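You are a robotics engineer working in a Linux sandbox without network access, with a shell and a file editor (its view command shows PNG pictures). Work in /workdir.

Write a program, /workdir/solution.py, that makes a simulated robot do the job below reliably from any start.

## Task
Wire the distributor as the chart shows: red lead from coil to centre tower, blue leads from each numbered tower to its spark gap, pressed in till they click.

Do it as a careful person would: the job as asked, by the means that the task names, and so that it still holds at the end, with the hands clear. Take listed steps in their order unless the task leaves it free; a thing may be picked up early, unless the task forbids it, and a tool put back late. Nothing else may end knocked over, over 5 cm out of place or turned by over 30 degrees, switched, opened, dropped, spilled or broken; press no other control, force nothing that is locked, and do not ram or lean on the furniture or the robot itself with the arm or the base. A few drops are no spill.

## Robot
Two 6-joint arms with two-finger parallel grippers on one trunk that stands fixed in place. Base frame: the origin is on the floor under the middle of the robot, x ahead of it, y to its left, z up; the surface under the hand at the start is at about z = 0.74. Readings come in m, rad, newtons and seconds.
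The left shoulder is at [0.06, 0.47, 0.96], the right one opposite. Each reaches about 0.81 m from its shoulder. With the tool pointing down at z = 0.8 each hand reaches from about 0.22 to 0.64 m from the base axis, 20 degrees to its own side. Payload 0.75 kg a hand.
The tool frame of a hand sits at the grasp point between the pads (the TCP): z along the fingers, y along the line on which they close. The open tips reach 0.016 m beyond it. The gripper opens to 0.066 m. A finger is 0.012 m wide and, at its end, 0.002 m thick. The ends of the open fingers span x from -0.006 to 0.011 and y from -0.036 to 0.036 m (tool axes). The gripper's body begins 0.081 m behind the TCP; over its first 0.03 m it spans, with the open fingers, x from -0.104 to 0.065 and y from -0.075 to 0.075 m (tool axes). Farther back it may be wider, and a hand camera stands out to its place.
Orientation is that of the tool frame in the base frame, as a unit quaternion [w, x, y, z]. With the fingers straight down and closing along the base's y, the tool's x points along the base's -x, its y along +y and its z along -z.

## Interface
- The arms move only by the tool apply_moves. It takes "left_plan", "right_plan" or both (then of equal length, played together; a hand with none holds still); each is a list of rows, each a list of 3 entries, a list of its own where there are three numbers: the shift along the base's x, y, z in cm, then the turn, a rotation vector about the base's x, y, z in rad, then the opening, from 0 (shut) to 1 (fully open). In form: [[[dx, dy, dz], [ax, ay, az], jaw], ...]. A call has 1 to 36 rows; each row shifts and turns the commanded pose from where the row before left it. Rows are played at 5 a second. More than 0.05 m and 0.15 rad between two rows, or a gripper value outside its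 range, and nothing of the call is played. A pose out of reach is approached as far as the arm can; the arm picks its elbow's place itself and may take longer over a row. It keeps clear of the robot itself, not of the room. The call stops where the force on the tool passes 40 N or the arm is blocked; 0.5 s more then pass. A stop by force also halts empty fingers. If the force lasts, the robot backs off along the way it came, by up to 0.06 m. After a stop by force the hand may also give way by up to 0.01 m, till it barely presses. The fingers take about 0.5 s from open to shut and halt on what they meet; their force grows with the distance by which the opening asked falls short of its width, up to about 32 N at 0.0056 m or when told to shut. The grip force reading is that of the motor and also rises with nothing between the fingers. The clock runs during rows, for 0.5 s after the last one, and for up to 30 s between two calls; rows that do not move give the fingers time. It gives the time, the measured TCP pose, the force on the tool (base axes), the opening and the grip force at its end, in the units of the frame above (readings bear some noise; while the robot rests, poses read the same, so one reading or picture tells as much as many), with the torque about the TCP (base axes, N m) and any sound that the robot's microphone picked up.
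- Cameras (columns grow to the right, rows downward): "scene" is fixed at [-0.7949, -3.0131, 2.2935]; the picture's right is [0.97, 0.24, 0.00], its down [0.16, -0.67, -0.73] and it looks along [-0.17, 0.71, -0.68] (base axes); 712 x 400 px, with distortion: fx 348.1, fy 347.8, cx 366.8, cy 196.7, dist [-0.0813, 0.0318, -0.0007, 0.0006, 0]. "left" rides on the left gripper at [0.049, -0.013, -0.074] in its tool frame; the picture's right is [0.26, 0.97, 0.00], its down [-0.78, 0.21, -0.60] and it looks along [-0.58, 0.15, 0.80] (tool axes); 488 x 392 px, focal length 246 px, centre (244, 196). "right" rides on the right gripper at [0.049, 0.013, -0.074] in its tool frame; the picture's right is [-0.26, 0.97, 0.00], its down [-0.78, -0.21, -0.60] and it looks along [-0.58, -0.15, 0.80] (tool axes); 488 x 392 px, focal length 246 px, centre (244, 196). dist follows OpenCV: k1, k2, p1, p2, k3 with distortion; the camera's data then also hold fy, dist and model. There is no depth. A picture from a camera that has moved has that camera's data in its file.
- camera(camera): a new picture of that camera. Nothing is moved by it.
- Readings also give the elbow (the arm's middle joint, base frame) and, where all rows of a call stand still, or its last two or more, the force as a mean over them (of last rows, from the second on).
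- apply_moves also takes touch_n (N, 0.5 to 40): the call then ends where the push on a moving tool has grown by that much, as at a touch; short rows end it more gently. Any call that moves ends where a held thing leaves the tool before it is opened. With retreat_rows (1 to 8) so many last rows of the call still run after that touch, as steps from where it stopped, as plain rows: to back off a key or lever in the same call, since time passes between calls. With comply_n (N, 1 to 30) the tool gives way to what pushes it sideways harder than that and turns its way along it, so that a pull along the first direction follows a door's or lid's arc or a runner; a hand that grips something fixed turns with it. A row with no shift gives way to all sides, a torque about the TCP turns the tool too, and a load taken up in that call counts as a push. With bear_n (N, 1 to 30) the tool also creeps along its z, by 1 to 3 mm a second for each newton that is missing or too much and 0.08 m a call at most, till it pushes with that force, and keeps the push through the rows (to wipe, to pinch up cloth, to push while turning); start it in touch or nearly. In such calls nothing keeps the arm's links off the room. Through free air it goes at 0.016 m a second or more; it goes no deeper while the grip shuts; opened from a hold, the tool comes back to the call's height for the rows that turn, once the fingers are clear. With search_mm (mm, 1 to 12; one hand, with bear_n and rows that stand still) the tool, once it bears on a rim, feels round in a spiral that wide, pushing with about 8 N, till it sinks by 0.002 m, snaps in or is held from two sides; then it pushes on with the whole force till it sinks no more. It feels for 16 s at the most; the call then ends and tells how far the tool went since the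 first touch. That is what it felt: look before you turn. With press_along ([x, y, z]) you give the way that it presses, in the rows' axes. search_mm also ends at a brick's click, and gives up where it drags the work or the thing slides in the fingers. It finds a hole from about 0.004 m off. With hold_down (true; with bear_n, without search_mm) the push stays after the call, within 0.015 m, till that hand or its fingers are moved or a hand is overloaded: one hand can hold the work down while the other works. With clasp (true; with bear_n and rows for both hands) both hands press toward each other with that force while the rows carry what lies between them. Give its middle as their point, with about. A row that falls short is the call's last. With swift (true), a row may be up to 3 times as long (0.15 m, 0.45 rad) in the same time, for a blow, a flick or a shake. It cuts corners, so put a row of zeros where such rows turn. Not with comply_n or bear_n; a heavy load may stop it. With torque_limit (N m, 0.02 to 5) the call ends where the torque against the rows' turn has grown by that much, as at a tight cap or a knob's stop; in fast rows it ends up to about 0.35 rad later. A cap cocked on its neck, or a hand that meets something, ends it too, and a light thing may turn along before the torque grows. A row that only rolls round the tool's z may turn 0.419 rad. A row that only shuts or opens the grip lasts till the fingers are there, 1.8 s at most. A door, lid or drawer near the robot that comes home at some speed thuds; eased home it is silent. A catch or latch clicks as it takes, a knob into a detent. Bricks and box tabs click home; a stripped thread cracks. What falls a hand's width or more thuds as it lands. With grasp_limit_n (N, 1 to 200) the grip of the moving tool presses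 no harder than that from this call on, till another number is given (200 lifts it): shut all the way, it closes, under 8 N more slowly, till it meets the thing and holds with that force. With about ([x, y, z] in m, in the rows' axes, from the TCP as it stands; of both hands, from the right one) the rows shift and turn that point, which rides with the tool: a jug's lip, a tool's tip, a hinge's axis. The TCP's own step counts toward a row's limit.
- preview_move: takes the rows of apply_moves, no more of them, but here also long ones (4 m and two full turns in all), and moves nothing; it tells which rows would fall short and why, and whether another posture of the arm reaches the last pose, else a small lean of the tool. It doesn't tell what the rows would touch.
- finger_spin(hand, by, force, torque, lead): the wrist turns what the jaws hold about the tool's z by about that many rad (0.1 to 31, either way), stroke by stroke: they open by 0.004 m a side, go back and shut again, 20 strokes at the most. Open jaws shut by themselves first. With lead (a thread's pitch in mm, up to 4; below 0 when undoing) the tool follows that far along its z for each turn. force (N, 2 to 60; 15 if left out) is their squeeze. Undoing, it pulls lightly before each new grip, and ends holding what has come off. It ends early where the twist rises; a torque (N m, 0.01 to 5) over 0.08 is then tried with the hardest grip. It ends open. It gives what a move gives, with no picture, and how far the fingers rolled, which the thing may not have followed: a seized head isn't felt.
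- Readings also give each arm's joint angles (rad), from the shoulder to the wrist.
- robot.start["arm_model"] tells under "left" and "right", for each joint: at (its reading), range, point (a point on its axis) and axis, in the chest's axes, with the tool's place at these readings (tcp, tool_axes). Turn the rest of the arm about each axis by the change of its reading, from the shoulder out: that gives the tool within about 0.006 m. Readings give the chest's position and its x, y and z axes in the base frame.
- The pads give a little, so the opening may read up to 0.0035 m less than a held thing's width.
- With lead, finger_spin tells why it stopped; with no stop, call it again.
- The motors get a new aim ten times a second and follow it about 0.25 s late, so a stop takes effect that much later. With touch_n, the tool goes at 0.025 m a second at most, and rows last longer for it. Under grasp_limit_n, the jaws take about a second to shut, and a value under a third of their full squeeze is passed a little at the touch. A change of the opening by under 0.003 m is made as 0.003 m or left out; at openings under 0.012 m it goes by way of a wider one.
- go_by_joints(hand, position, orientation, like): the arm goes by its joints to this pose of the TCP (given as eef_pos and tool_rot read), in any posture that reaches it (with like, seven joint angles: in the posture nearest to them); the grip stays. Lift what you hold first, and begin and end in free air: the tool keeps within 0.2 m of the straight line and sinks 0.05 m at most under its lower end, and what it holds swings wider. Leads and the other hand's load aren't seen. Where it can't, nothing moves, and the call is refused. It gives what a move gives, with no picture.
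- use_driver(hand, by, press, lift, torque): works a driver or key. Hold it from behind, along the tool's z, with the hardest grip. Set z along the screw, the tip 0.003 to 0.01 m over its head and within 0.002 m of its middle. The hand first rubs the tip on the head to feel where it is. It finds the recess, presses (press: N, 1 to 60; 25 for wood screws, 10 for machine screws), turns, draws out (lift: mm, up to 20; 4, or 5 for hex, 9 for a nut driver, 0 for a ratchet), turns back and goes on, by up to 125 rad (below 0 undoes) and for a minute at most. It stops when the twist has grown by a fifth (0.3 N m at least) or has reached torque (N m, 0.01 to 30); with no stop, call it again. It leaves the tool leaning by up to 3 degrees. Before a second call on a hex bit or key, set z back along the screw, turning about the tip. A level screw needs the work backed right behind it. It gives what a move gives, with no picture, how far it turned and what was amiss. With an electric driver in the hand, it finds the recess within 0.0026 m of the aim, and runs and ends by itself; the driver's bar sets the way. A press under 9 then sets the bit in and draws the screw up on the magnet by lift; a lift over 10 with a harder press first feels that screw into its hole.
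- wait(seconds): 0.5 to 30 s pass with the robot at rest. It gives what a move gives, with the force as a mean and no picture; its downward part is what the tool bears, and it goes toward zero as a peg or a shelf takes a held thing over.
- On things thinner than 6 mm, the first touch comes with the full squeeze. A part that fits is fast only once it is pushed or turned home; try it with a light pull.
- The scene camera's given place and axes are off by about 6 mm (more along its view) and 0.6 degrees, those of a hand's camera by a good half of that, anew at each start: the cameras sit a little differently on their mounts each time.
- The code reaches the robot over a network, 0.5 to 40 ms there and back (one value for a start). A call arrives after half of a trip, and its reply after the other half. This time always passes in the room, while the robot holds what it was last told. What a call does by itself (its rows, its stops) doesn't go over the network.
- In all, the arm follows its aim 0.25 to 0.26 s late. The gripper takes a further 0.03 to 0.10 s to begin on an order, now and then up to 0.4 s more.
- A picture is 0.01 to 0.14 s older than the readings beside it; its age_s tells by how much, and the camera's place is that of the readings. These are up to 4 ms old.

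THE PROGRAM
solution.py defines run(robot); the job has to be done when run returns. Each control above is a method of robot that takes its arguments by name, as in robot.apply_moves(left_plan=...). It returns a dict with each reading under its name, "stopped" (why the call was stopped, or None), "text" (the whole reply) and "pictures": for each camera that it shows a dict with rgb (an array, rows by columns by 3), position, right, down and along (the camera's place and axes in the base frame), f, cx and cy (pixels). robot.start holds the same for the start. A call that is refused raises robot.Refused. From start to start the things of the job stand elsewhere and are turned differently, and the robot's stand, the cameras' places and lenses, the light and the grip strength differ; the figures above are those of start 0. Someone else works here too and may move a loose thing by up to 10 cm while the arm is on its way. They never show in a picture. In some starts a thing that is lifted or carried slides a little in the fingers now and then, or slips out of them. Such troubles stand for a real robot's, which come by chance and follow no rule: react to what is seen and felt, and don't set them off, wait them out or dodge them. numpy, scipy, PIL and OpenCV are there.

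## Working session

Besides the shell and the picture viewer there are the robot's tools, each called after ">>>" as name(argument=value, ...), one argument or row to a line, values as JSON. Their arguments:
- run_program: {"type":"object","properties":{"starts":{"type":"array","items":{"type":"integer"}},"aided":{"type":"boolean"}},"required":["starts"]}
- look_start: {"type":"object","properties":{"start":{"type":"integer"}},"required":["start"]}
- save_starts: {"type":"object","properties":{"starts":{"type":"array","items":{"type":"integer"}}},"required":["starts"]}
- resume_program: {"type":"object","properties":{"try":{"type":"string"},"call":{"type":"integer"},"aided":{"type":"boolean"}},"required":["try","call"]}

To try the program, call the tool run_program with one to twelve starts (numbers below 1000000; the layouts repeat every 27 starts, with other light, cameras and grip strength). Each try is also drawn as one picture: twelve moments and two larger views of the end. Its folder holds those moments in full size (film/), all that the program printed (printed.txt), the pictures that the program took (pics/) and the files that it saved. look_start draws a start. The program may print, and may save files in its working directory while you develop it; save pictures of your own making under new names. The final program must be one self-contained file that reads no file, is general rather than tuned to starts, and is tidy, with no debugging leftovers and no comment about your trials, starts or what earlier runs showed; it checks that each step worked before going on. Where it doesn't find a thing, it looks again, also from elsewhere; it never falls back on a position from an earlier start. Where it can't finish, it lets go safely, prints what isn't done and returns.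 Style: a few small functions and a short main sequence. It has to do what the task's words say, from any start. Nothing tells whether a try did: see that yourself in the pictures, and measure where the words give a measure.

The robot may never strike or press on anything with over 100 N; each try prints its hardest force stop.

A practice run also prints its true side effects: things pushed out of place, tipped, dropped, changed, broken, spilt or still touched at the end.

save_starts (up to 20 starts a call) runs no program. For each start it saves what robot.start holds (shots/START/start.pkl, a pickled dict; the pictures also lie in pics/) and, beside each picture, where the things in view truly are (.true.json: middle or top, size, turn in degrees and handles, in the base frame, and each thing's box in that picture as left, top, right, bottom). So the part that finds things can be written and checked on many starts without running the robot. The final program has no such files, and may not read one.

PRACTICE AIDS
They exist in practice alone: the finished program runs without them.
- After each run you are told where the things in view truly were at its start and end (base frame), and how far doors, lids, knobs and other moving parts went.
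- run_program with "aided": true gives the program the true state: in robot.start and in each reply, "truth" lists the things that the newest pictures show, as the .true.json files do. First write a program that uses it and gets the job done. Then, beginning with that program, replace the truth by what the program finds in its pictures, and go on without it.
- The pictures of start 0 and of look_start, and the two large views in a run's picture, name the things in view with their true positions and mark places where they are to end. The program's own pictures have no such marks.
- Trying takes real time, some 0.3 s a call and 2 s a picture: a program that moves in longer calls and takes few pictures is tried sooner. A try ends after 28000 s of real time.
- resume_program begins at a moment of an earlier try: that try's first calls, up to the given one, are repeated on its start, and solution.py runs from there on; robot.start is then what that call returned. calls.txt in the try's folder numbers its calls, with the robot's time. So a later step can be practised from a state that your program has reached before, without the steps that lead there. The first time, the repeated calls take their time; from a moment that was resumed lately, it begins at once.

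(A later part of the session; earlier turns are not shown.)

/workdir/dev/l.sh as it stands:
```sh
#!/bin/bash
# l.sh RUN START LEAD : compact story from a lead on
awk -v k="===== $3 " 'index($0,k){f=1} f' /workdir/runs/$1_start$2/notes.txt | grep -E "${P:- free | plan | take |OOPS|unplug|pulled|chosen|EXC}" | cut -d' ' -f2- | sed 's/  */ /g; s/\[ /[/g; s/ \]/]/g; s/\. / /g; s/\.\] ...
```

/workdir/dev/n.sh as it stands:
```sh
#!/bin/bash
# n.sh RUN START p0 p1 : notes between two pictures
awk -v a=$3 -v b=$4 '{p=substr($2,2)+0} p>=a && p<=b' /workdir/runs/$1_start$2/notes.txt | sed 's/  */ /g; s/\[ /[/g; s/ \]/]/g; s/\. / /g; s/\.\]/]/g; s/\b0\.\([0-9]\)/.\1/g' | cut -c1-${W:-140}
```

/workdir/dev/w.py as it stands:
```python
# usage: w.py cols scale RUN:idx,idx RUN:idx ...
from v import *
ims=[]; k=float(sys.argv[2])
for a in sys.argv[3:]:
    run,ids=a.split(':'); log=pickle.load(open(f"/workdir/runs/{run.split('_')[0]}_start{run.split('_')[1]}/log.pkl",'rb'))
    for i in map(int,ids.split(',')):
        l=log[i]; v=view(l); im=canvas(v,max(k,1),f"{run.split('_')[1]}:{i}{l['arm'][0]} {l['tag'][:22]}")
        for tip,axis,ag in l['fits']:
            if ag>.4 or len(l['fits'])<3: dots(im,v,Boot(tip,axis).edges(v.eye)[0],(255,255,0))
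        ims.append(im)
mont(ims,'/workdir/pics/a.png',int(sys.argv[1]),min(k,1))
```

```bash
cd /workdir && grep -h -A1 "OOPS.*unplug" runs/031_start{0,2,18}/notes.txt | grep " at " | cut -c1-170; echo "## 1";  N=26 dev/l.sh 031 1 2; echo "## 10"; N=8 dev/l.sh 031 10 1;  echo "## 19"; N=24 dev/l.sh 031 19 2; python dev/w.py 4 0.7 031_2:94,100,101,102 031_10:55,58,60,61
```

```text
c457 p145   at [-65. -33. 102.] [ 0.176  0.789 -0.588] [ 0.8  0.6  1.8  1.9  0.4 -2.2] [ 2.9  4.5 -5.6] [-0.23  0.11  0.03]
c383 p128   at [-63. -31. 105.] [-0.06   0.782 -0.621] [ 0.9  0.6  1.6  1.4  0.5 -1.9] [ 1.6  4.5 -6.3] [0.09 0.05 0.06]
c487 p168   at [-65. -32. 106.] [-0.128  0.774 -0.62 ] [ 0.6  0.4  2.1  1.4  0.8 -2.3] [ 1.7  3.6 -5.9] [-0.02  0.02  0.09]
## 1
p105 ch [.291 -.241 .746] 22;p111 free [1 -3 -149] [.85 -.36 .39];p111 plan gap 2 76 $62.61 [-84 -145 8] [.34 .92 .19];p111 !! awk;p114 ch [.347 -.311 .747] 38;p117 !! right arm stop fetch/pick_up/lift_lead/go;p120 ch [.387 -.415 .747] 38;p126 free [16 -72 -104] [.09 -.27 .96];p126 plan gap 2 71 $19.18 [-11 -88 77] [.36 .28 .89];p126 !! awk;p129 ch [.288 -.338 .746] 38;p135 free [13 -67 -90] [.09 -.19 .98];p135 plan gap 2 71 $19.12 [-17 -89 63] [.29 .3 .91];p152 take r [-37 -152 66] [.4 .57 .72] $12.80 h 83 -.65 38 28;p176 ch [.359 -.28 .746] 38;p183 free [-30 -11 -54] [.17 -.35 .92];p183 plan gap 3 116 $7.78 [-37 -109 79] [.22 .34 .91];p218 unplug None None 15.78;p218 take r [-64 -78 92] [0 0 1] $.09 h 113 .00 38 28 ();p222 !! right arm stop 2nd/unplug;p239 ch [.392 -.441 .745] 38;p246 free [6 -36 -1] [-.3 .57 .77];p246 plan gap 3 86 $7.52 [-27 -75 91] [-.59 -.25 .77];p247 !! right arm stop 1st/plug/bring/go;p251 ch [.291 -.241 .747] 38;p257 free [8 -36 -2] [-.22 .61 .76];
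## 10
p68 ch [.403 .458 .748] 38;p74 free [-8 -44 -133] [-.08 .91 .41];p74 plan gap 1 10 $17.85 [-133 -23 12] [.12 .91 .4];p74 !! awk;p77 ch [.246 .467 .747] 38;p87 free unseen;p87 plan gap 1 -80 $13.79 [-126 17 27] [-.19 -.03 .98];p87 !! left arm stop 1st/plug/bring/travel;
## 19
p114 ch [.443 -.297 .748] 22;p121 free [61 34 -88] [.23 -.08 .97];p121 plan gap 2 115 $17.03 [-96 -37 77] [-.15 .48 .86];p142 take l [-101 -20 77] [.02 .37 .93] $4.51 h 8 -.08 30 28;p167 !! boot did not snap into the tower 2 2nd/plug/push_home;p181 take r [-48 -318 5] [.36 .93 .03] $13.24 h 48 -1.00 38 28;p186 !! something is in the right hand's way 2nd/plug/bring/go;p189 take r [-53 -306 8] [.86 .51 .01] $16.16 h 118 -.98 38 28;p194 !! something is in the right hand's way 2nd/plug/bring/go;p197 unplug [-57 -276 13] 17.12 16.03;p197 take r [-64 -25 92] [0 0 1] $.09 h 113 .00 38 28 ();p201 !! right arm stop 2nd/unplug;p210 ch [.377 -.498 .747] 38;p216 free [-5 -64 -84] [-.03 -.23 .97];p216 plan gap 2 70 $23.49 [-23 -101 69] [.29 .15 .94];p216 !! awk;p219 ch [.377 -.339 .748] 38;p225 free [51 -41 -165] [-.1 -.36 .93];p225 plan gap 2 -5 $14.34 [-131 -64 23] [.44 -.34 .83];p226 !! something is in the right hand's way 1st/plug/bring/go;p230 ch [.364 -.252 .745] 38;p237 free [-86 -49 -91] [-.32 .63 .71];p237 plan gap 2 100 $24.68 [-1 -102 37] [-.56 -.43 .71];p237 !! awk;
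```

View /workdir/pics/a.png

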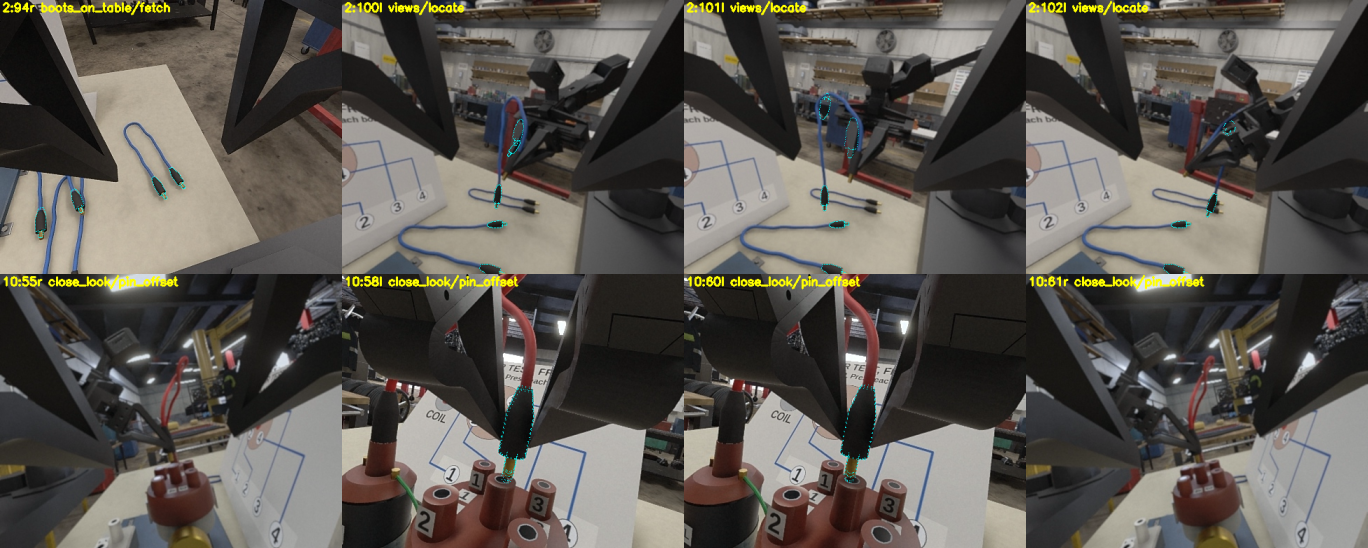

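```bash
cd /workdir && python dev/w.py 4 0.7 031_10:65,72,75,85 031_1:181,202,203,206
```

```text
(no output)
```

View /workdir/pics/a.png

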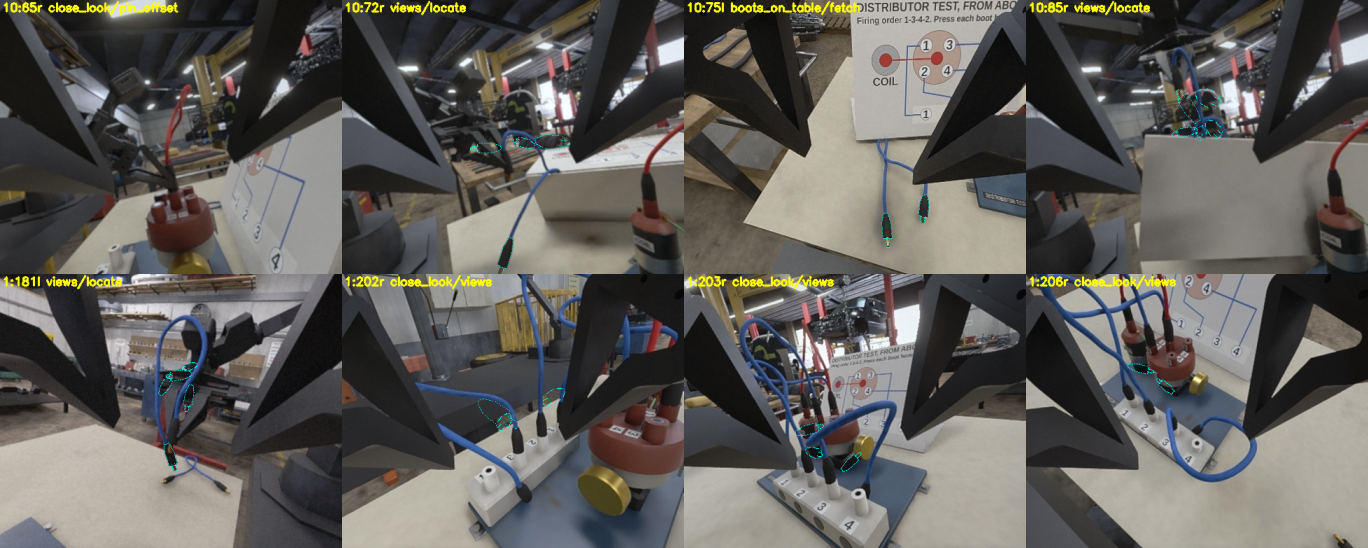

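```bash
cd /workdir && W=150 dev/n.sh 031 19 147 167 | grep -v " one " | cut -d' ' -f2- | sed 's/ off / /' | tr '\n' ';' | cut -c1-1300; echo; python dev/ent.py 031 | cut -c1-110; grep -c OOPS runs/031_start{22,23,11,12,3}/notes.txt | tr '\n' ' '
```

```text
p147 entry tower 2 cost 2.92 h -68 w -68;p147 force [-4 3.7 1];p147 watch .92 .00 20;p149 [1.6 -2.3 9.5] [-1.2 1.7] 91 .57;p151 [1.5 -2.3 9.5] [-1.2 1.7] 92 .56;p153 [2.1 -1.8 8.4] [-.4 0] 93 .56;p155 [.7 1.2 3] [-1.7 -1.1] 128 .64;p157 [1 -.6 5.3] [-1.7 -1.2] 108 .57;p157 lowered;p159 [1.2 -.4 -1.9] [-1.7 -1.3] 128 .54;p159 press 12/6/-1 15/7/0 20/7/1 19/7/7 23/6/9 29/5/8 29/5/9 28/2/9 33/2/9 30/3/9 30/2/9 32/4/10 32/1/10 35/2/10 32/1/10 32/1/10;p161 [1.2 .1 -9.3] [-2.2 -1] 118 .51;p161 higher 2.38;p161 press 11/9/-1 14/1/0 18/2/-0 23/3/-1 27/3/-1 31/1/-1 34/3/-0 33/4/-0 33/3/-0 34/2/-0 34/1/-0 35/3/-0 34/0/-0 34/1/-0 34/1/1 34/1/1;p163 [.3 -.3 -10.2] [-1.9 .5] 117 .52;p163 !! False (stopped in row 3 (left hand): the force on the tool passed its limit at 44 N ; the commanded pose is now the measured one);p163 press 10/9/-0 16/4/1 18/1/0 22/1/1 26/6/1 27/1/1 32/1/1 34/1/1 36/0/2 36/1/2 38/2/2 38/2/2;p165 [.2 -.1 -11.5] [-1.7 -.8] 108 .49;p165 press 0/3/1 6/4/-0 13/5/-0 14/5/-0 18/0/-0 22/2/-0 32/3/1 32/4/0 38/3/1 36/3/1 35/2/1 34/2/1 38/1/1 37/1/1 38/1/1 39/1/1;p167 [.3 -0 -12.1] [-1.9 -.6] 114 .46;p167 OOPS the boot did not snap into the tower 2 second_end/take_and_plug/plug/push_home;p167 at [22 44 169] [.246 -.791 -.56] [-.8 .6 1.5 -1.3 .4 1.6] [-1.6 -1.1 -2.3] [.78 -.56 .81];

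0 co:5 Ce:6 G1:6 T1:8 G2:9 G2:0X G2:0X G2:0X G2:9X G2:0X G2:0X
      G2 l p 214 h 41 tilt 37 n 9 low 0 press 0 X q [-1.3  0.   2.5  2.   0.6 -2.6]
1 co:6 Ce:9 G1:6 T1:5 G2:7 T2:8 G3:7 G3:0X G3:0X G3:0X G3:0X G3:0X
2 co:5 Ce:8 G1:6 T1:5 G2:8 G2:0X G2:9X G2:4X G2:0X G2:0X G2:0X G2:6X G2:6X
      G2 l p 155 h 25 tilt 38 n 9 low 0 press 0 X q [-0.7 -0.2  2.8 -2.3  0.5  2.7]
      G2 l p 189 h 10 tilt 38 n 4 low 0 press 0 X q [-0.5 -0.2  2.7 -1.9  0.6  2.6]
      G2 l p 247 h 13 tilt 38 n 6 low 0 press 0 X q [-0.6 -0.1  2.7 -1.9  0.6  2.6]
      G2 l p 274 h 25 tilt 38 n 6 low 0 press 0 X q [-0.7 -0.2  2.8 -2.3  0.5  2.7]
3 co:5 Ce:12 G1:6 T1:11 G2:5 T2:7 G3:6 T3:10 G4:6 T4:9
      Ce r p 42 h -9 tilt 38 n 12 low 1 press 1  q [ 0.3  0.5  1.5  1.1  1.2 -1.9]
6 co:5 Ce:6 G1:5 T1:7 G2:6 T2:48X
      T2 l p 167 h 83 tilt 36 n 48 low 4 press 0 X q [-1.6  0.1  2.2  1.2  1.1 -2.2]
10 co:8 Ce:12
      Ce r p 41 h 10 tilt 39 n 12 low 1 press 1  q [ 0.6  0.7  1.1  1.   1.1 -1.6]
11 co:12 Ce:5 G1:5 T1:7 G2:6 T2:24 G3:5 T3:11 G4:6 T4:9
      co r p 18 h -104 tilt 38 n 12 low 1 press 1  q [ 1.2  0.9  0.9 -0.9  0.8  1.2]
      T2 r p 137 h -54 tilt 31 n 24 low 2 press 1  q [ 1.3  0.4  1.7 -1.2  0.7  1.6]
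12 co:7 Ce:8 G1:5 T1:7 G2:5 T2:7 G3:12 T3:23 G4:6 T4:9
      G3 l p 177 h 71 tilt 22 n 12 low 1 press 1  q [-1.2  0.4  2.   1.9  0.5 -2.3]
      T3 l p 208 h 76 tilt 38 n 23 low 2 press 2  q [-1.2  0.3  1.8  1.3  0.8 -1.8]
18 co:6 Ce:6 G1:8 T1:9 G2:9 G2:0X G2:0X G2:0X G2:0X G2:0X G2:0X
19 co:6 Ce:7 G1:6 T1:6X G2:8 T2:10X T2:0X T2:0X G2:0X G2:0X G2:0X
      T1 r p 98 h -30 tilt 38 n 6 low 1 press 1 X q [ 0.4  0.3  1.9  1.4  0.7 -1.8]
      T2 r p 147 h -68 tilt 30 n 10 low 1 press 4 X q [ 1.4  0.2  2.  -1.2  0.8  1.9]
22 co:13 Ce:7 G1:7 T1:4 G2:11 T2:14 G3:7 T3:11 G4:4 T4:25
      co r p 18 h -55 tilt 38 n 13 low 1 press 1  q [ 1.2  0.5  1.5 -1.1  0.4  1.3]
      T2 r p 161 h -60 tilt 30 n 14 low 1 press 2  q [ 1.2  0.3  1.8 -1.3  0.5  1.6]
      T4 l p 269 h 98 tilt 30 n 25 low 2 press 1  q [-1.4  0.6  1.3  1.   1.3 -1.8]
23 co:5 Ce:7 G1:5 T1:6 G2:5 T2:8 G3:10 T3:21 G4:9 T4:14
      T3 l p 175 h 100 tilt 38 n 21 low 2 press 1  q [-1.4  0.8  1.   1.   1.4 -1.7]
      T4 l p 259 h 102 tilt 38 n 14 low 2 press 1  q [-1.5  0.7  1.1  1.   1.4 -1.7]
runs/031_start22/notes.txt:0 runs/031_start23/notes.txt:2 runs/031_start11/notes.txt:2 runs/031_start12/notes.txt:1 runs/031_start3/notes.txt:0 
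```

```bash
cd /workdir && wc -l src/*.py && cat src/a_head.py && cat src/i_main.py
```

```text
   63 src/a_head.py
   86 src/b_view.py
  119 src/c_board.py
  183 src/d_boot.py
  227 src/e_arm.py
  238 src/f_bench.py
  380 src/g_grip.py
  233 src/h_plug.py
  247 src/i_main.py
 1776 total
"""Wires the distributor test board: coil to centre tower, and each numbered tower to its spark gap.

The arms' readings are too coarse for a 7 mm hole, so every fine move is measured in the picture of the
hand that makes it: outline models of the board and of a boot are fitted to the picture's edges.
Lengths are in metres unless a table says mm.
"""
import re
from collections import namedtuple
from contextlib import suppress
from functools import lru_cache
from itertools import combinations

import cv2
import numpy as np
from scipy.optimize import least_squares
from scipy.spatial.distance import cdist
from scipy.spatial.transform import Rotation

MM = 0.001
DEG = np.pi / 180
TABLE = 0.74
EX, EY, EZ = np.eye(3)


class Trouble(Exception):
    """A step did not work."""


# ---------------------------------------------------------------- geometry

def turn(vector):
    return cv2.Rodrigues(np.asarray(vector, float))[0]


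def turn_of(matrix):
    return Rotation.from_matrix(matrix).as_rotvec()


def unit(v):
    return v / np.linalg.norm(v, axis=-1, keepdims=True)


def level(angle):
    return np.array([np.cos(angle), np.sin(angle), 0.0])


def bearing(v):
    return np.arctan2(v[1], v[0])


def wrap(angle):
    return (angle + np.pi) % (2 * np.pi) - np.pi


def tool_axes(heading, pitch):
    """Fingers straight down at pitch 0; they point along the heading as the pitch grows."""
    return turn(EZ * heading) @ turn(-EY * pitch) @ np.diag([-1.0, 1.0, -1.0])


def fan(axis, about, step, count):
    """A direction, turned about another by so many steps either way."""
    return [turn(unit(about) * step * k) @ axis for k in range(-count, count + 1)]


# ---------------------------------------------------------------- one lead

def usual_costs(bench, arm):
    """How awkward a lead without kinks is to plug in, for each side on which its free boot may hang; 0 is for unknown."""
    costs = {side: plan(bench, arm, usual_grip(), usual_free_boot(usual_grip(), bench.lead.colour, side))[0] for side in (1, -1)}
    return {**costs, 0: max(costs.values())}


def choose_boot(bench, arm, boots):
    """The lying boot that suits the lead best, the side of its fellow and the slant of the grip. A steep grip only serves to move a lead."""
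    lies, costs = how_they_lie(boots), usual_costs(bench, arm)
    tilts = {0: 9, -20 * DEG: 10, **{tilt: cost for (_, tilt), (cost, _) in onward_costs(bench, [arm], bench.lead.sockets[0]).items()}}
    choices = []
    for boot in boots:
        side, bend, untidy = lies[boot]
        cost = (min(costs[side] - min(costs.values()), 4) + 8 * ramp(-side * bend, 3 * DEG, 9 * DEG) + 0.5 * untidy + 6 * boot.clutter
                + 4 * (1 - boot.agree) + 8 * boot.tip[0] + 10 * abs(boot.tip[1] - bench.board.origin[1]) - 20 * draped(bench, boot)
                + 4 * bench.failures("boot", boot.tip, 0.025) + sum(5 * (np.linalg.norm(boot.tip - tip) < 0.09) for tip in bench.awkward)
                + 30 * (arm is bench.left and boot.colour == "blue" and boot.tip[1] < bench.board.origin[1]))
        choices += [(cost + extra, table_grip(boot, tilt), boot, side, tilt) for tilt, extra in tilts.items()]
    note([(b.colour, b.at(.027)[:2], round(bearing(b.axis) / DEG), b.clutter, int(lies[b].side), round(lies[b].bend / DEG), lies[b].untidy) for b in boots])
    return bench.easiest(arm, choices, 0.004, 0, 0.028)[2:]


def clear_board(bench, arm, colour):
    """Moves a lead that has fallen on the board to the table."""
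    heading, middle = bench.heading(arm, 50), bench.board.world(np.array([-0.03, 0.05 * arm.side, 0.05]))
    boot = find_loose(bench, arm, middle, 0.22, colour, heading)
    if boot:
        take_loose(bench, boot, loose_grip(bench, boot, {(arm, tilt): (0, heading) for tilt in TILTS}))
        arm.go(*bench.nearly(arm, np.r_[arm.pose()[0][:2], 1.02], arm.pose()[1]), 1, 0.03)
        put_down(bench, arm)


def fetch(bench, arm, lead):
    """Takes a lead by one of its boots; what lies in the way is moved first. Gives the side of its other boot."""
    bench.use(arm)
    due = sum(name not in bench.plugged for other in LEADS if other[:2] == lead[:2] for name in other.sockets)
    tidied = bool(bench.failed)
    for x in (0.22, 0.22, 0.36, 0.22, 0.22):
        bench.lying = boots_on_table(bench, arm, x)
        boots = [boot for boot in bench.lying if boot.colour == lead.colour]
        on_top = [other for other in bench.lying for boot in boots if boot.tangled and not tidied
                  and other.colour == "blue" and np.linalg.norm(other.at(0.14) - boot.at(0.027)) < 0.13]
        if len(boots) < due - 1 and bench.dropped:
            bench.dropped = False
            clear_board(bench, arm, lead.colour)
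        elif boots:
            boot, side, tilt = choose_boot(bench, arm, list(set(on_top)) or boots)
            note('chosen', boot.colour, boot.at(.027), round(tilt / DEG))
            bench.choice, bench.lying = ("boot", boot.tip), [other for other in bench.lying if other is not boot]
            pick_up(bench, arm, boot, tilt, bench.lying)
            if tilt > 0 and not on_top:
                return side
            put_down(bench, arm)
            tidied = True
    bench.dropped = True
    raise Trouble(f"no {lead.colour} lead can be taken")


def settled(bench, boot, entry):
    """Where a hanging boot ends when the other is carried into its socket: its pin slides little on what it meets."""
    def blocked(tips):
        return (bench.clearances(tips) <= 0) | (tips[:, 2] < TABLE)

    tips = np.array([*[boot.tip + lift * EZ for lift in np.arange(0, 0.038, 0.004)],
                     *[way_back(boot.tip + 0.034 * EZ, entry, distance) for distance in np.arange(0, 0.11, 0.005)],
                     *[way_back(boot.tip + lift * EZ, entry, 0.11) for lift in np.arange(0.034, 0.32, 0.004)]])
    tip = tips[np.flatnonzero(blocked(tips[:-1])).max(initial=-1) + 1]
    for axis in bench.board.axes.T[:2]:
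        slide = np.linspace(tip, tip + 0.5 * axis * ((boot.tip - tip) @ axis), 10)
        tip = tip if blocked(slide).any() else slide[-1]
    spin = turn(np.cross(boot.axis, (boot.tip - tip) * [1, 1, 0]) / 0.22)
    return Boot(tip, spin @ boot.axis, boot.colour, boot.tail @ spin.T)


def hanging_cost(bench, boot, entry, other):
    """How badly a free boot would hang: against the board, among the cables, or so that the lead must twist."""
    top, rest = bench.board.socket(entry.socket), settled(bench, boot, entry)
    leg, lift = np.array([rest.at(s) for s in (0.02, 0.04, 0.07, 0.11, 0.15)]), rest.tip[2] - boot.tip[2]
    pinch = max(ramp(np.hypot(*(boot.at(0.04) - bench.board.socket(name))[:2]), 0.04, 0.02) for name in (entry.socket, *bench.plugged))
    twist = wrap(bearing(boot.at(0.054) - top) - bearing(bench.board.socket(other) - top))
    lies_down = ramp(lift, 0.04, 0.07)
    cramped = ramp(bench.room(leg[:3] + 0.04 * lies_down * EZ, 0.004), 0.012 + 0.04 * lies_down, -0.008)
    return (2 * min(lift / 0.04, 1.5) ** 2 + 6 * cramped + 0.6 * twist ** 2 + 10 * pinch + 6 * ramp(rest.at(0.03)[0], 0.3, 0.25)
            + 3 * sum(bench.snag(leg - distance * level(entry.way), 0.008) for distance in (0, 0.03, 0.06)))


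def plan(bench, arm, held, free):
    """The first socket and heading after which the free boot is best taken and plugged in, and where it will hang."""
    before, plans = bench.plugged, []
    for first, second in (bench.lead.sockets, bench.lead.sockets[::-1]):
        choices = []
        for entry in entries(bench, arm, held, first):
            boot = carried(free, *upright_pose(held, bench.board.socket(first) - PIN * EZ, entry.heading))
            choices.append((entry.cost + hanging_cost(bench, boot, entry, second) + 12 * first.startswith("tower") + 3 * first.startswith("centre"), entry, settled(bench, boot, entry)))
        bench.plugged = before + (first,)
        onward = onward_costs(bench, bench.arms, second)
        for cost, entry, boot in sorted(choices)[:12]:
            if not plans or cost < min(plans)[0]:
                plans.append((cost + loose_grip(bench, boot, onward, 10).cost, entry, boot))
        bench.plugged = before
    return min(plans)


def first_end(bench, arm, side):
    """Plugs in the held boot; a lead that hangs awkwardly is laid down again, to be taken otherwise or for a later gap."""
    free = free_boot(bench, arm) or usual_free_boot(arm.held, bench.lead.colour, side or arm.side)
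    cost, entry, bench.expected = plan(bench, arm, arm.held, free)
    note('plan', entry.socket, round(entry.heading / DEG), 'cost', cost, (bench.board.local(bench.expected.at(0.027)) / MM).round(), bench.expected.axis.round(2))
    spare = bench.lead in LEADS[2:4]
    if bench.rejections <= spare and cost > 7 and cost > min(usual_costs(bench, arm).values()) + 6:
        bench.rejections += 1
        put_down(bench, arm, np.sign(free.at(0.15)[1]))
        bench.awkward += [bench.choice[1]] * spare
        raise Trouble("the lead hangs awkwardly from this boot")
    bench.patience = max(cost, 6) + 8
    plug(bench, arm, entry)


def take_and_plug(bench, boot, name):
    grip = loose_grip(bench, boot, onward_costs(bench, bench.arms, name))
    take_loose(bench, boot, grip)
    plug(bench, grip.arm, min(entries(bench, grip.arm, grip.arm.held, name)))


def resume(bench, arm, entry):
    """Looks whether a mishap has left the boot standing in its socket, and if so presses it home."""
    boot = find_loose(bench, arm, bench.board.socket(entry.socket) + 0.018 * EZ, 0.025, bench.lead.colour, entry.heading)
    if boot:
        take_and_plug(bench, boot, entry.socket)
    bench.doubtful = None


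def find_free_end(bench, lead, onward):
    """Looks for the free boot of a lead that is half in: where it should hang, and then as far as its cable reaches."""
    if bench.expected:
        grip, middle = loose_grip(bench, bench.expected, onward), bench.expected.at(0.027)
        heading = bearing(grip.toward + 0.3 * level(onward[grip.arm, TILT][1]))
        yield find_loose(bench, grip.arm, middle, 0.11, lead.colour, heading)
    own = getattr(bench, lead.hand)
    for arm, ahead, aside in ((own, -0.03, 0.08), (own, -0.1, -0.03), (bench.other(own), -0.03, 0.06)):
        middle = np.r_[bench.anchor()[:2] + [ahead, aside * arm.side], TABLE + 0.05]
        yield find_loose(bench, arm, middle, 0.22, lead.colour, bench.heading(arm, 50))


def second_end(bench, arm, name):
    """Takes the free boot and plugs it in; where it is too hard to get at, the lead is begun anew."""
    onward = onward_costs(bench, bench.arms, name)
    boot = next(filter(None, find_free_end(bench, bench.lead, onward)), None)
    if boot and loose_grip(bench, boot, onward).cost < bench.patience:
        bench.expected, bench.patience = boot, bench.patience - 3
        take_and_plug(bench, boot, name)
    elif bench.last_entry:
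        note('unplug', boot and (bench.board.local(boot.at(0.027)) / MM).round(), boot and loose_grip(bench, boot, onward).cost, bench.patience)
        unplug(bench, arm, bench.last_entry)
        bench.rejections = 0
        first_end(bench, arm, 0)
    else:
        raise Trouble(f"the free boot for the {name} can't be found")


def put_back(bench, arm):
    """Takes a boot that is still held back to where it hung, or lays its lead on the table."""
    point, axes = arm.pose()
    if not arm.has_boot():
        bench.dropped = True
    elif np.linalg.norm(point - arm.taken_at[0]) > 0.015:
        arm.go(*bench.nearly(arm, point + 0.035 * EZ, axes), 0.5, 1)
        put_down(bench, arm) if bench.anchor() is None else bench.travel(arm, *arm.taken_at)


def back_out(bench, arm):
    """After a mishap: puts back what is held, frees the hand and parks both arms."""
    bench.failed.append(bench.choice)
    bench.choice = None, None
    with suppress(Trouble):
        bench.dismiss_watcher()
    with suppress(Trouble):
        arm.relax()
        if arm.held is not None:
            put_back(bench, arm)
    for veer in (0, 0.8, -0.8):
        with suppress(Trouble):
            arm.release(max(arm.opening, 0.026))
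            axes = arm.pose()[1]
            heading = bearing(axes[:, 2] - axes[:, 0])
            if bench.room(*arm.balls(*arm.pose(), arm.opening)) < 0.06:
                arm.go(*bench.nearly(arm, arm.pose()[0] - 0.015 * axes[:, 2], axes), 0.7, 1)
            if bench.snag(*arm.balls(*arm.pose(), arm.opening)) > 0:
                withdraw(bench, arm, Entry(0, None, heading, heading - veer * arm.side), 0.08)
            bench.park(arm)
            return bench.park(bench.other(arm))


def wire(bench, lead):
    """Plugs in both ends of a lead, starting again from what is found after each mishap."""
    bench.begin(lead)
    arm = getattr(bench, lead.hand)
    while empty := [name for name in lead.sockets if name not in bench.plugged]:
        if len(bench.failed) >= TRIES:
            raise Trouble(f"the lead from the {lead.sockets[0]} to the {lead.sockets[1]} won't go in")
        try:
            mark(bench, lead)
            if bench.doubtful:
                resume(bench, *bench.doubtful)
            elif len(empty) == 2:
                first_end(bench, arm, fetch(bench, arm, lead))
            else:
                second_end(bench, arm, *empty)
            if bench.anchor() is None:
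                bench.park(bench.busy)
        except Trouble as trouble:
            oops(trouble)
            back_out(bench, bench.busy)


def inspect(bench, arm):
    """Looks the board over, and strikes off the sockets whose boot has come out again."""
    bench.use(arm)
    blackness = []
    for degrees in (35, 75):
        if bench.plugged and bench.aim_at(arm, bench.board.world(np.array([-0.01, 0, 0.16])), bench.heading(arm, degrees), 40 * DEG, 0.36):
            view = bench.close_look(arm)
            spots = np.array([[boot.at(s) for s in np.arange(0.018, 0.042, 0.002)] for boot in bench.seated()])
            blackness.append(sample(colour_maps(view), view.project(spots))[..., 0].mean(axis=1))
    note('inspect', np.array(blackness).round(1).tolist())
    if blackness:
        bench.plugged = tuple(name for name, black in zip(bench.plugged, np.max(blackness, axis=0)) if black > 0.3)
    bench.park(arm)


def run(robot):
    bench = Bench(robot)
    try:
        bench.survey()
        for _ in range(2):
            if len(bench.plugged) < len(SOCKETS):
                for lead in LEADS:
                    wire(bench, lead)
                for arm in bench.arms:
                    inspect(bench, arm)
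    except Trouble as trouble:
        print(f"Stopped: {trouble}")
    empty = [name for name in SOCKETS if name not in bench.plugged]
    print(f"Not wired: {', '.join(empty)}" if empty else "All five leads are in.")
```

```bash
cd /workdir && cat src/h_plug.py
```

```text
# ---------------------------------------------------------------- plugging a boot in

Entry = namedtuple("Entry", "cost socket heading way")


def way_back(point, entry, distance):
    """A point on the way out from a socket: first off the boot, then along the entry's way."""
    return point - 0.02 * level(entry.heading) - distance * level(entry.way) + (0.007 + 0.2 * distance) * EZ


def entries(bench, arm, held, name, headings=None):
    """For each heading of the hand at a socket, how awkward it is and the best way to come and go."""
    widest = 65 if name == "tower 1" else 115      # from farther round, lead 1 would be wound about the red one
    feet = [bench.board.socket(other) for other in bench.plugged if other.startswith("gap") or other in bench.lead.sockets]
    for heading in bench.heading(arm, np.arange(-10, widest + 1, 5)) if headings is None else headings:
        point, axes = upright_pose(held, bench.board.socket(name) - PIN * EZ, heading)
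        cost = max(bench.strain(arm, point + z * EZ, axes, 0.022) for z in (0, 0.03)) + 3 * bench.failures(name, heading, 0.2)
        cost += 4 * ramp(arm.stretch(point, axes), 0.57, 0.6)
        cost += 5 * (name == "tower 2" and arm is bench.right)    # its fingers wedge against the centre boot
        cost += 6 * max([((point - foot) @ level(heading) > 0.06) * ramp(abs((point - foot) @ axes[:, 1]), 0.077, 0.057)
                         for foot in feet], default=0)    # the gripper's rail must not get caught behind a lead
        ways = [Entry(cost, name, heading, heading + veer) for veer in (0, 0.5, -0.5, 1, -1)]
        yield ways[0] if cost > 20 else min(entry._replace(cost=cost + 0.3 * abs(entry.way - heading) + sum(
            min(bench.strain(arm, way_back(point, entry, distance), axes, 0.024), 12) / 4 for distance in (0.02, 0.045, 0.07, 0.1)))
            for entry in ways)


def onward_costs(bench, arms, name):
    """For each arm and slant of the grip, how awkward a socket is to reach and from which heading."""
    costs = {}
    for arm in arms:
        for tilt in TILTS:
            entry = min(entries(bench, arm, usual_grip(tilt), name))
            costs[arm, tilt] = entry.cost + 0.7 * ((TILT - tilt) / (8 * DEG)) ** 2 + (arm is not bench.busy), entry.heading
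    return costs


def watch_socket(bench, arm, name):
    """Sets the other hand's camera to look at a socket across this hand's line of sight, where there is room for that."""
    watcher, top, choices = bench.other(arm), bench.board.socket(name), []
    (centres, radii), watcher.opening = arm.balls(*arm.pose(), arm.width), FULL_OPENING
    for heading in bench.heading(watcher, np.arange(-10, 121, 6)):
        for pitch, distance in ((56, 0.22), (46, 0.22), (36, 0.22), (56, 0.28), (46, 0.28), (36, 0.28)):
            pose = watcher.watch_pose(top, heading, pitch * DEG, distance)
            sight = top + 0.004 * EZ - np.outer(np.arange(0.02, 0.2, 0.006), tool_axes(heading, (pitch + 17) * DEG)[:, 2])
            clear = min(bench.clearances(sight).min(), (cdist(sight, centres) - radii).min())
            apart = (cdist(watcher.balls(*pose, FULL_OPENING)[0], centres) - radii).min()
            choices.append((8 * (level(heading) @ level(bearing(arm.pose()[1][:, 2]))) ** 2 + 6 * ramp(clear, 0.008, 0)
                            + 10 * ramp(apart, 0.08, 0.04) + 15 * (distance - 0.22), pose))
    cost, pose = bench.easiest(watcher, choices, 0.02)
    note('watch', cost, bench.strain(watcher, *pose, FULL_OPENING, 0.02), round(bearing(pose[1][:, 2]) / DEG))
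    if cost + bench.strain(watcher, *pose, FULL_OPENING, 0.02) < 8:
        bench.watcher = watcher
        with suppress(Trouble):
            bench.travel(watcher, *pose, 2)


def seen_across(boot, view, side):
    """Corrects a held boot's range, and its slant toward its own hand's camera, by a view from the side."""
    sight, grip = level(bearing(boot.tip - view.eye)), boot.at(GRIP_AT)
    guesses = [Boot(boot.tip + a * sight, grip - boot.tip + (b - a) * sight, boot.colour)
               for a in np.arange(-12, 13, 3) * MM for b in (-1.5 * MM, 1.5 * MM)]
    return max((guess.fitted([view, side], lambda fit: (fit.at(GRIP_AT) - grip) / 0.003, (3, 2, 2)) for guess in guesses),
               key=lambda fit: fit.agree)


def pin_offset(bench, arm, name, pin_free=False):
    """From the socket's mouth to the pin's tip, and the turn that would set the boot upright."""
    view = bench.close_look(arm)
    boot = measure_held(arm, view, pin_free and not bench.watcher)
    if bench.watcher and (side := bench.close_look(bench.watcher)).agree > 60:
        note('  one', ((boot.tip - bench.board.socket(name)) / MM).round(1), (boot.axis[:2] / DEG).round(1), int(side.agree))
        boot = seen_across(boot, view, side)
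        arm.held = in_tool(boot, *arm.seen_pose(view))
    if view.agree < 10:
        raise Trouble(f"the {name} can't be made out")
    offset = boot.tip - bench.board.socket(name)
    if offset[2] < -6 * MM and sample(colour_maps(view), view.project(boot.at(0.002))[None, None])[0, 0, 1] > 0.8:
        offset[:2] = 0.012 * unit(view.eye - boot.tip)[:2]    # brass that shows below the mouth is before the post
    note('  off', (offset / MM).round(1), (boot.axis[:2] / DEG).round(1), int(view.agree), boot.agree)
    return offset, np.cross(boot.axis, EZ)


def hover(bench, arm, name):
    """Brings the pin just above the socket's mouth, with the boot upright; gives its height."""
    for attempt in range(9):
        offset, spin = pin_offset(bench, arm, name, True)
        swing = arm.jacobian(arm.held.tip)[:, 1]
        miss, upright = offset - 0.004 * swing / swing[2], np.linalg.norm(spin) < (1.5 + 0.5 * attempt) * DEG
        if attempt == 8 or upright and np.hypot(*miss[:2]) < (1 + 0.1 * attempt) * MM and abs(miss[2]) < 2.5 * MM:
            return offset[2]
        if offset[2] < 1 * MM:
            if attempt == 0:
                arm.relax()
            arm.shift((0.006 - offset[2]) * EZ, arm.held.tip)
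        elif upright:
            arm.shift(-miss * (1 if attempt < 3 else 0.7), arm.held.tip)
        else:
            arm.lean(spin, arm.held.tip)


def enter(bench, arm, name):
    """Sets the pin lightly on the socket and nudges it, by sight, till it has dropped into the hole."""
    for _ in range(4):
        arm.lower(hover(bench, arm, name) + 0.007, arm.held.tip)
        note('lowered')
        for _ in range(4):
            offset, spin = pin_offset(bench, arm, name)
            aside = np.hypot(*offset[:2])
            if offset[2] < -1.4 * MM and aside < min(-offset[2] - 0.3 * MM, 3.5 * MM):
                return offset, spin
            if aside > 5 * MM or offset[2] < -5 * MM:
                break
            arm.shift(np.r_[-1.3 * offset[:2], -0.0015 - max(offset[2], 0)], arm.held.tip)
    raise Trouble(f"the pin did not find the {name}")


def press(arm, most):
    """Pushes straight down, ever harder and giving way to the sides, till just after the boot has snapped in."""
    start, snaps, forces = arm.q, arm.snaps, []
    with suppress(Trouble):
        for _ in range(16):
            last = arm.snaps > snaps
            step = arm.jacobian(arm.held.tip).T @ np.r_[0.5 * arm.force[:2], np.clip(arm.force[2] - most, -4, 0)] / STIFFNESS
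            step[3:] += 0.3 * (start - arm.q)[3:]
            arm.command([step / 2] * 2)
            forces.append(f'{arm.force[2]:.0f}/{np.hypot(*arm.force[:2]):.0f}/{(arm.pose(start)[0] - arm.pose()[0])[2] / MM:.0f}' + '*' * (arm.snaps > snaps))
            if last or arm.pose(start)[0][2] - arm.pose()[0][2] > 0.018:
                break
    arm.relax()
    note('  press', *forces)


def grip_higher(arm):
    """Moves the fingers back up a boot that stands in its socket, if they have slid down it."""
    short = 0.006 - (TIPS - arm.held.at(PIN)) @ arm.held.axis
    if short > 0.002:
        note('higher', short / MM)
        arm.grip(0.021)
        before = arm.pose()[0]
        arm.shift(short * EZ)
        arm.held = Boot(arm.held.tip - (arm.pose()[0] - before)[2] * arm.held.axis, arm.held.axis, arm.held.colour)
        arm.grip(0)


def push_home(bench, arm, name):
    """Enters and presses till the boot has been heard to snap in and is seen to sit deep, or is seen to sit on its post."""
    watch_socket(bench, arm, name)
    snaps, (offset, spin) = arm.snaps, pin_offset(bench, arm, name, True)
    for most in (30, 34, 36, 37):
        if offset[2] > -6 * MM or np.hypot(*offset[:2]) > 9 * MM:
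            offset, spin = enter(bench, arm, name)
        else:
            grip_higher(arm)
        if np.linalg.norm(spin) > 1.2 * DEG:
            arm.lean(spin, arm.held.tip)
        press(arm, most)
        offset, spin = pin_offset(bench, arm, name)
        if offset[2] < (-10 if arm.snaps > snaps else -13) * MM and np.hypot(*offset[:2]) < 9 * MM and (arm.snaps > snaps or most > 30):
            return
    raise Trouble(f"the boot did not snap into the {name}")


def withdraw(bench, arm, entry, distance):
    """Draws the hand back along an entry's way; where a lead has hooked it, it gives way and slips out sideways."""
    (point, axes), gone, side, sidesteps = arm.pose(), 0, 0, 0
    while sidesteps < 5:
        pose, hooked = bench.nearly(arm, way_back(point, entry, gone), axes), True
        if gone > 0.04 and bench.strain(arm, *pose, arm.opening) > 20:
            return
        with suppress(Trouble):
            arm.go(*pose, 1, 1)
            hooked = np.linalg.norm(arm.force) > 11 and gone > 0
        if hooked:
            note('hooked', gone, arm.force, arm.torque)
            side, sidesteps = side or np.sign(arm.torque[2]), sidesteps + 1
            point, gone = point + 0.025 * side * level(entry.heading + 90 * DEG), max(gone - 0.03, 0.001)
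        elif gone < distance:
            gone += 0.022
        else:
            return
    raise Trouble("a lead has hooked the hand")


def bring(bench, arm, entry):
    """Carries the held boot to just above a socket; gives the entry as it was made."""
    name, top = entry.socket, bench.board.socket(entry.socket)
    point, axes = upright_pose(arm.held, top + 0.024 * EZ, entry.heading)
    bench.travel(arm, *bench.nearly(arm, way_back(point, entry, 0.11), axes))
    arm.feel_slack()
    measure_held(arm, bench.close_look(arm))
    entry = min(entries(bench, arm, arm.held, name, entry.heading + np.arange(-3, 4) * 3 * DEG),
                key=lambda other: other.cost + 3 * abs(other.heading - entry.heading))
    note('entry', name, 'cost', entry.cost, 'h', round(entry.heading / DEG), 'w', round(entry.way / DEG))
    if entry.cost > 30:
        raise Trouble(f"the hand can't get at the {name} with the boot as it is held")
    point, axes = upright_pose(arm.held, top + 0.024 * EZ, entry.heading)
    for distance in (0.055, 0):
        arm.go(*bench.nearly(arm, way_back(point, entry, distance), axes), 1, 0.012)
    arm.go(point - 0.015 * EZ, axes, 0.6, 0.005)
    note('  force', arm.force)
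    return entry


def plug(bench, arm, entry):
    """Plugs the held boot into a socket, lets go of it and draws back."""
    bench.choice = entry.socket, entry.heading
    if np.linalg.norm(arm.place(arm.held.at(0.008)) - bench.board.socket(entry.socket)) > 0.012:
        entry = bring(bench, arm, entry)
    bench.doubtful = arm, entry
    push_home(bench, arm, entry.socket)
    bench.plugged, bench.doubtful, bench.last_entry = bench.plugged + (entry.socket,), None, entry
    arm.release(0.024)
    bench.dismiss_watcher()
    withdraw(bench, arm, entry, 0.15 if bench.anchor() is None else 0.05)

def unplug(bench, arm, entry):
    """Pulls a lead's first end out again, and lifts the lead clear of the board."""
    boot = Boot(bench.board.socket(entry.socket) - PIN * EZ, EZ, bench.lead.colour)
    bench.plugged, bench.doubtful = tuple(name for name in bench.plugged if name != entry.socket), (arm, entry)
    bench.patience = 20
    take_loose(bench, boot, loose_grip(bench, boot, {(arm, TILT): (0, entry.heading)}))
    point, axes = arm.pose()
    arm.move(arm.q + np.r_[np.linalg.solve(arm.jacobian(arm.held.tip)[:, :3], 0.05 * EZ), 0, 0, 0], 0.2)
    note('pulled', (arm.pose()[0] - point) / MM, arm.force, arm.width / MM)
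    bench.failed += [(entry.socket, entry.heading + veer) for veer in (-0.15, 0.15)]
    measure_held(arm, arm.look())
    bench.doubtful = None
    arm.go(*bench.nearly(arm, way_back(point, entry, 0.03) + 0.1 * EZ, axes), 0.6, 0.02)
```

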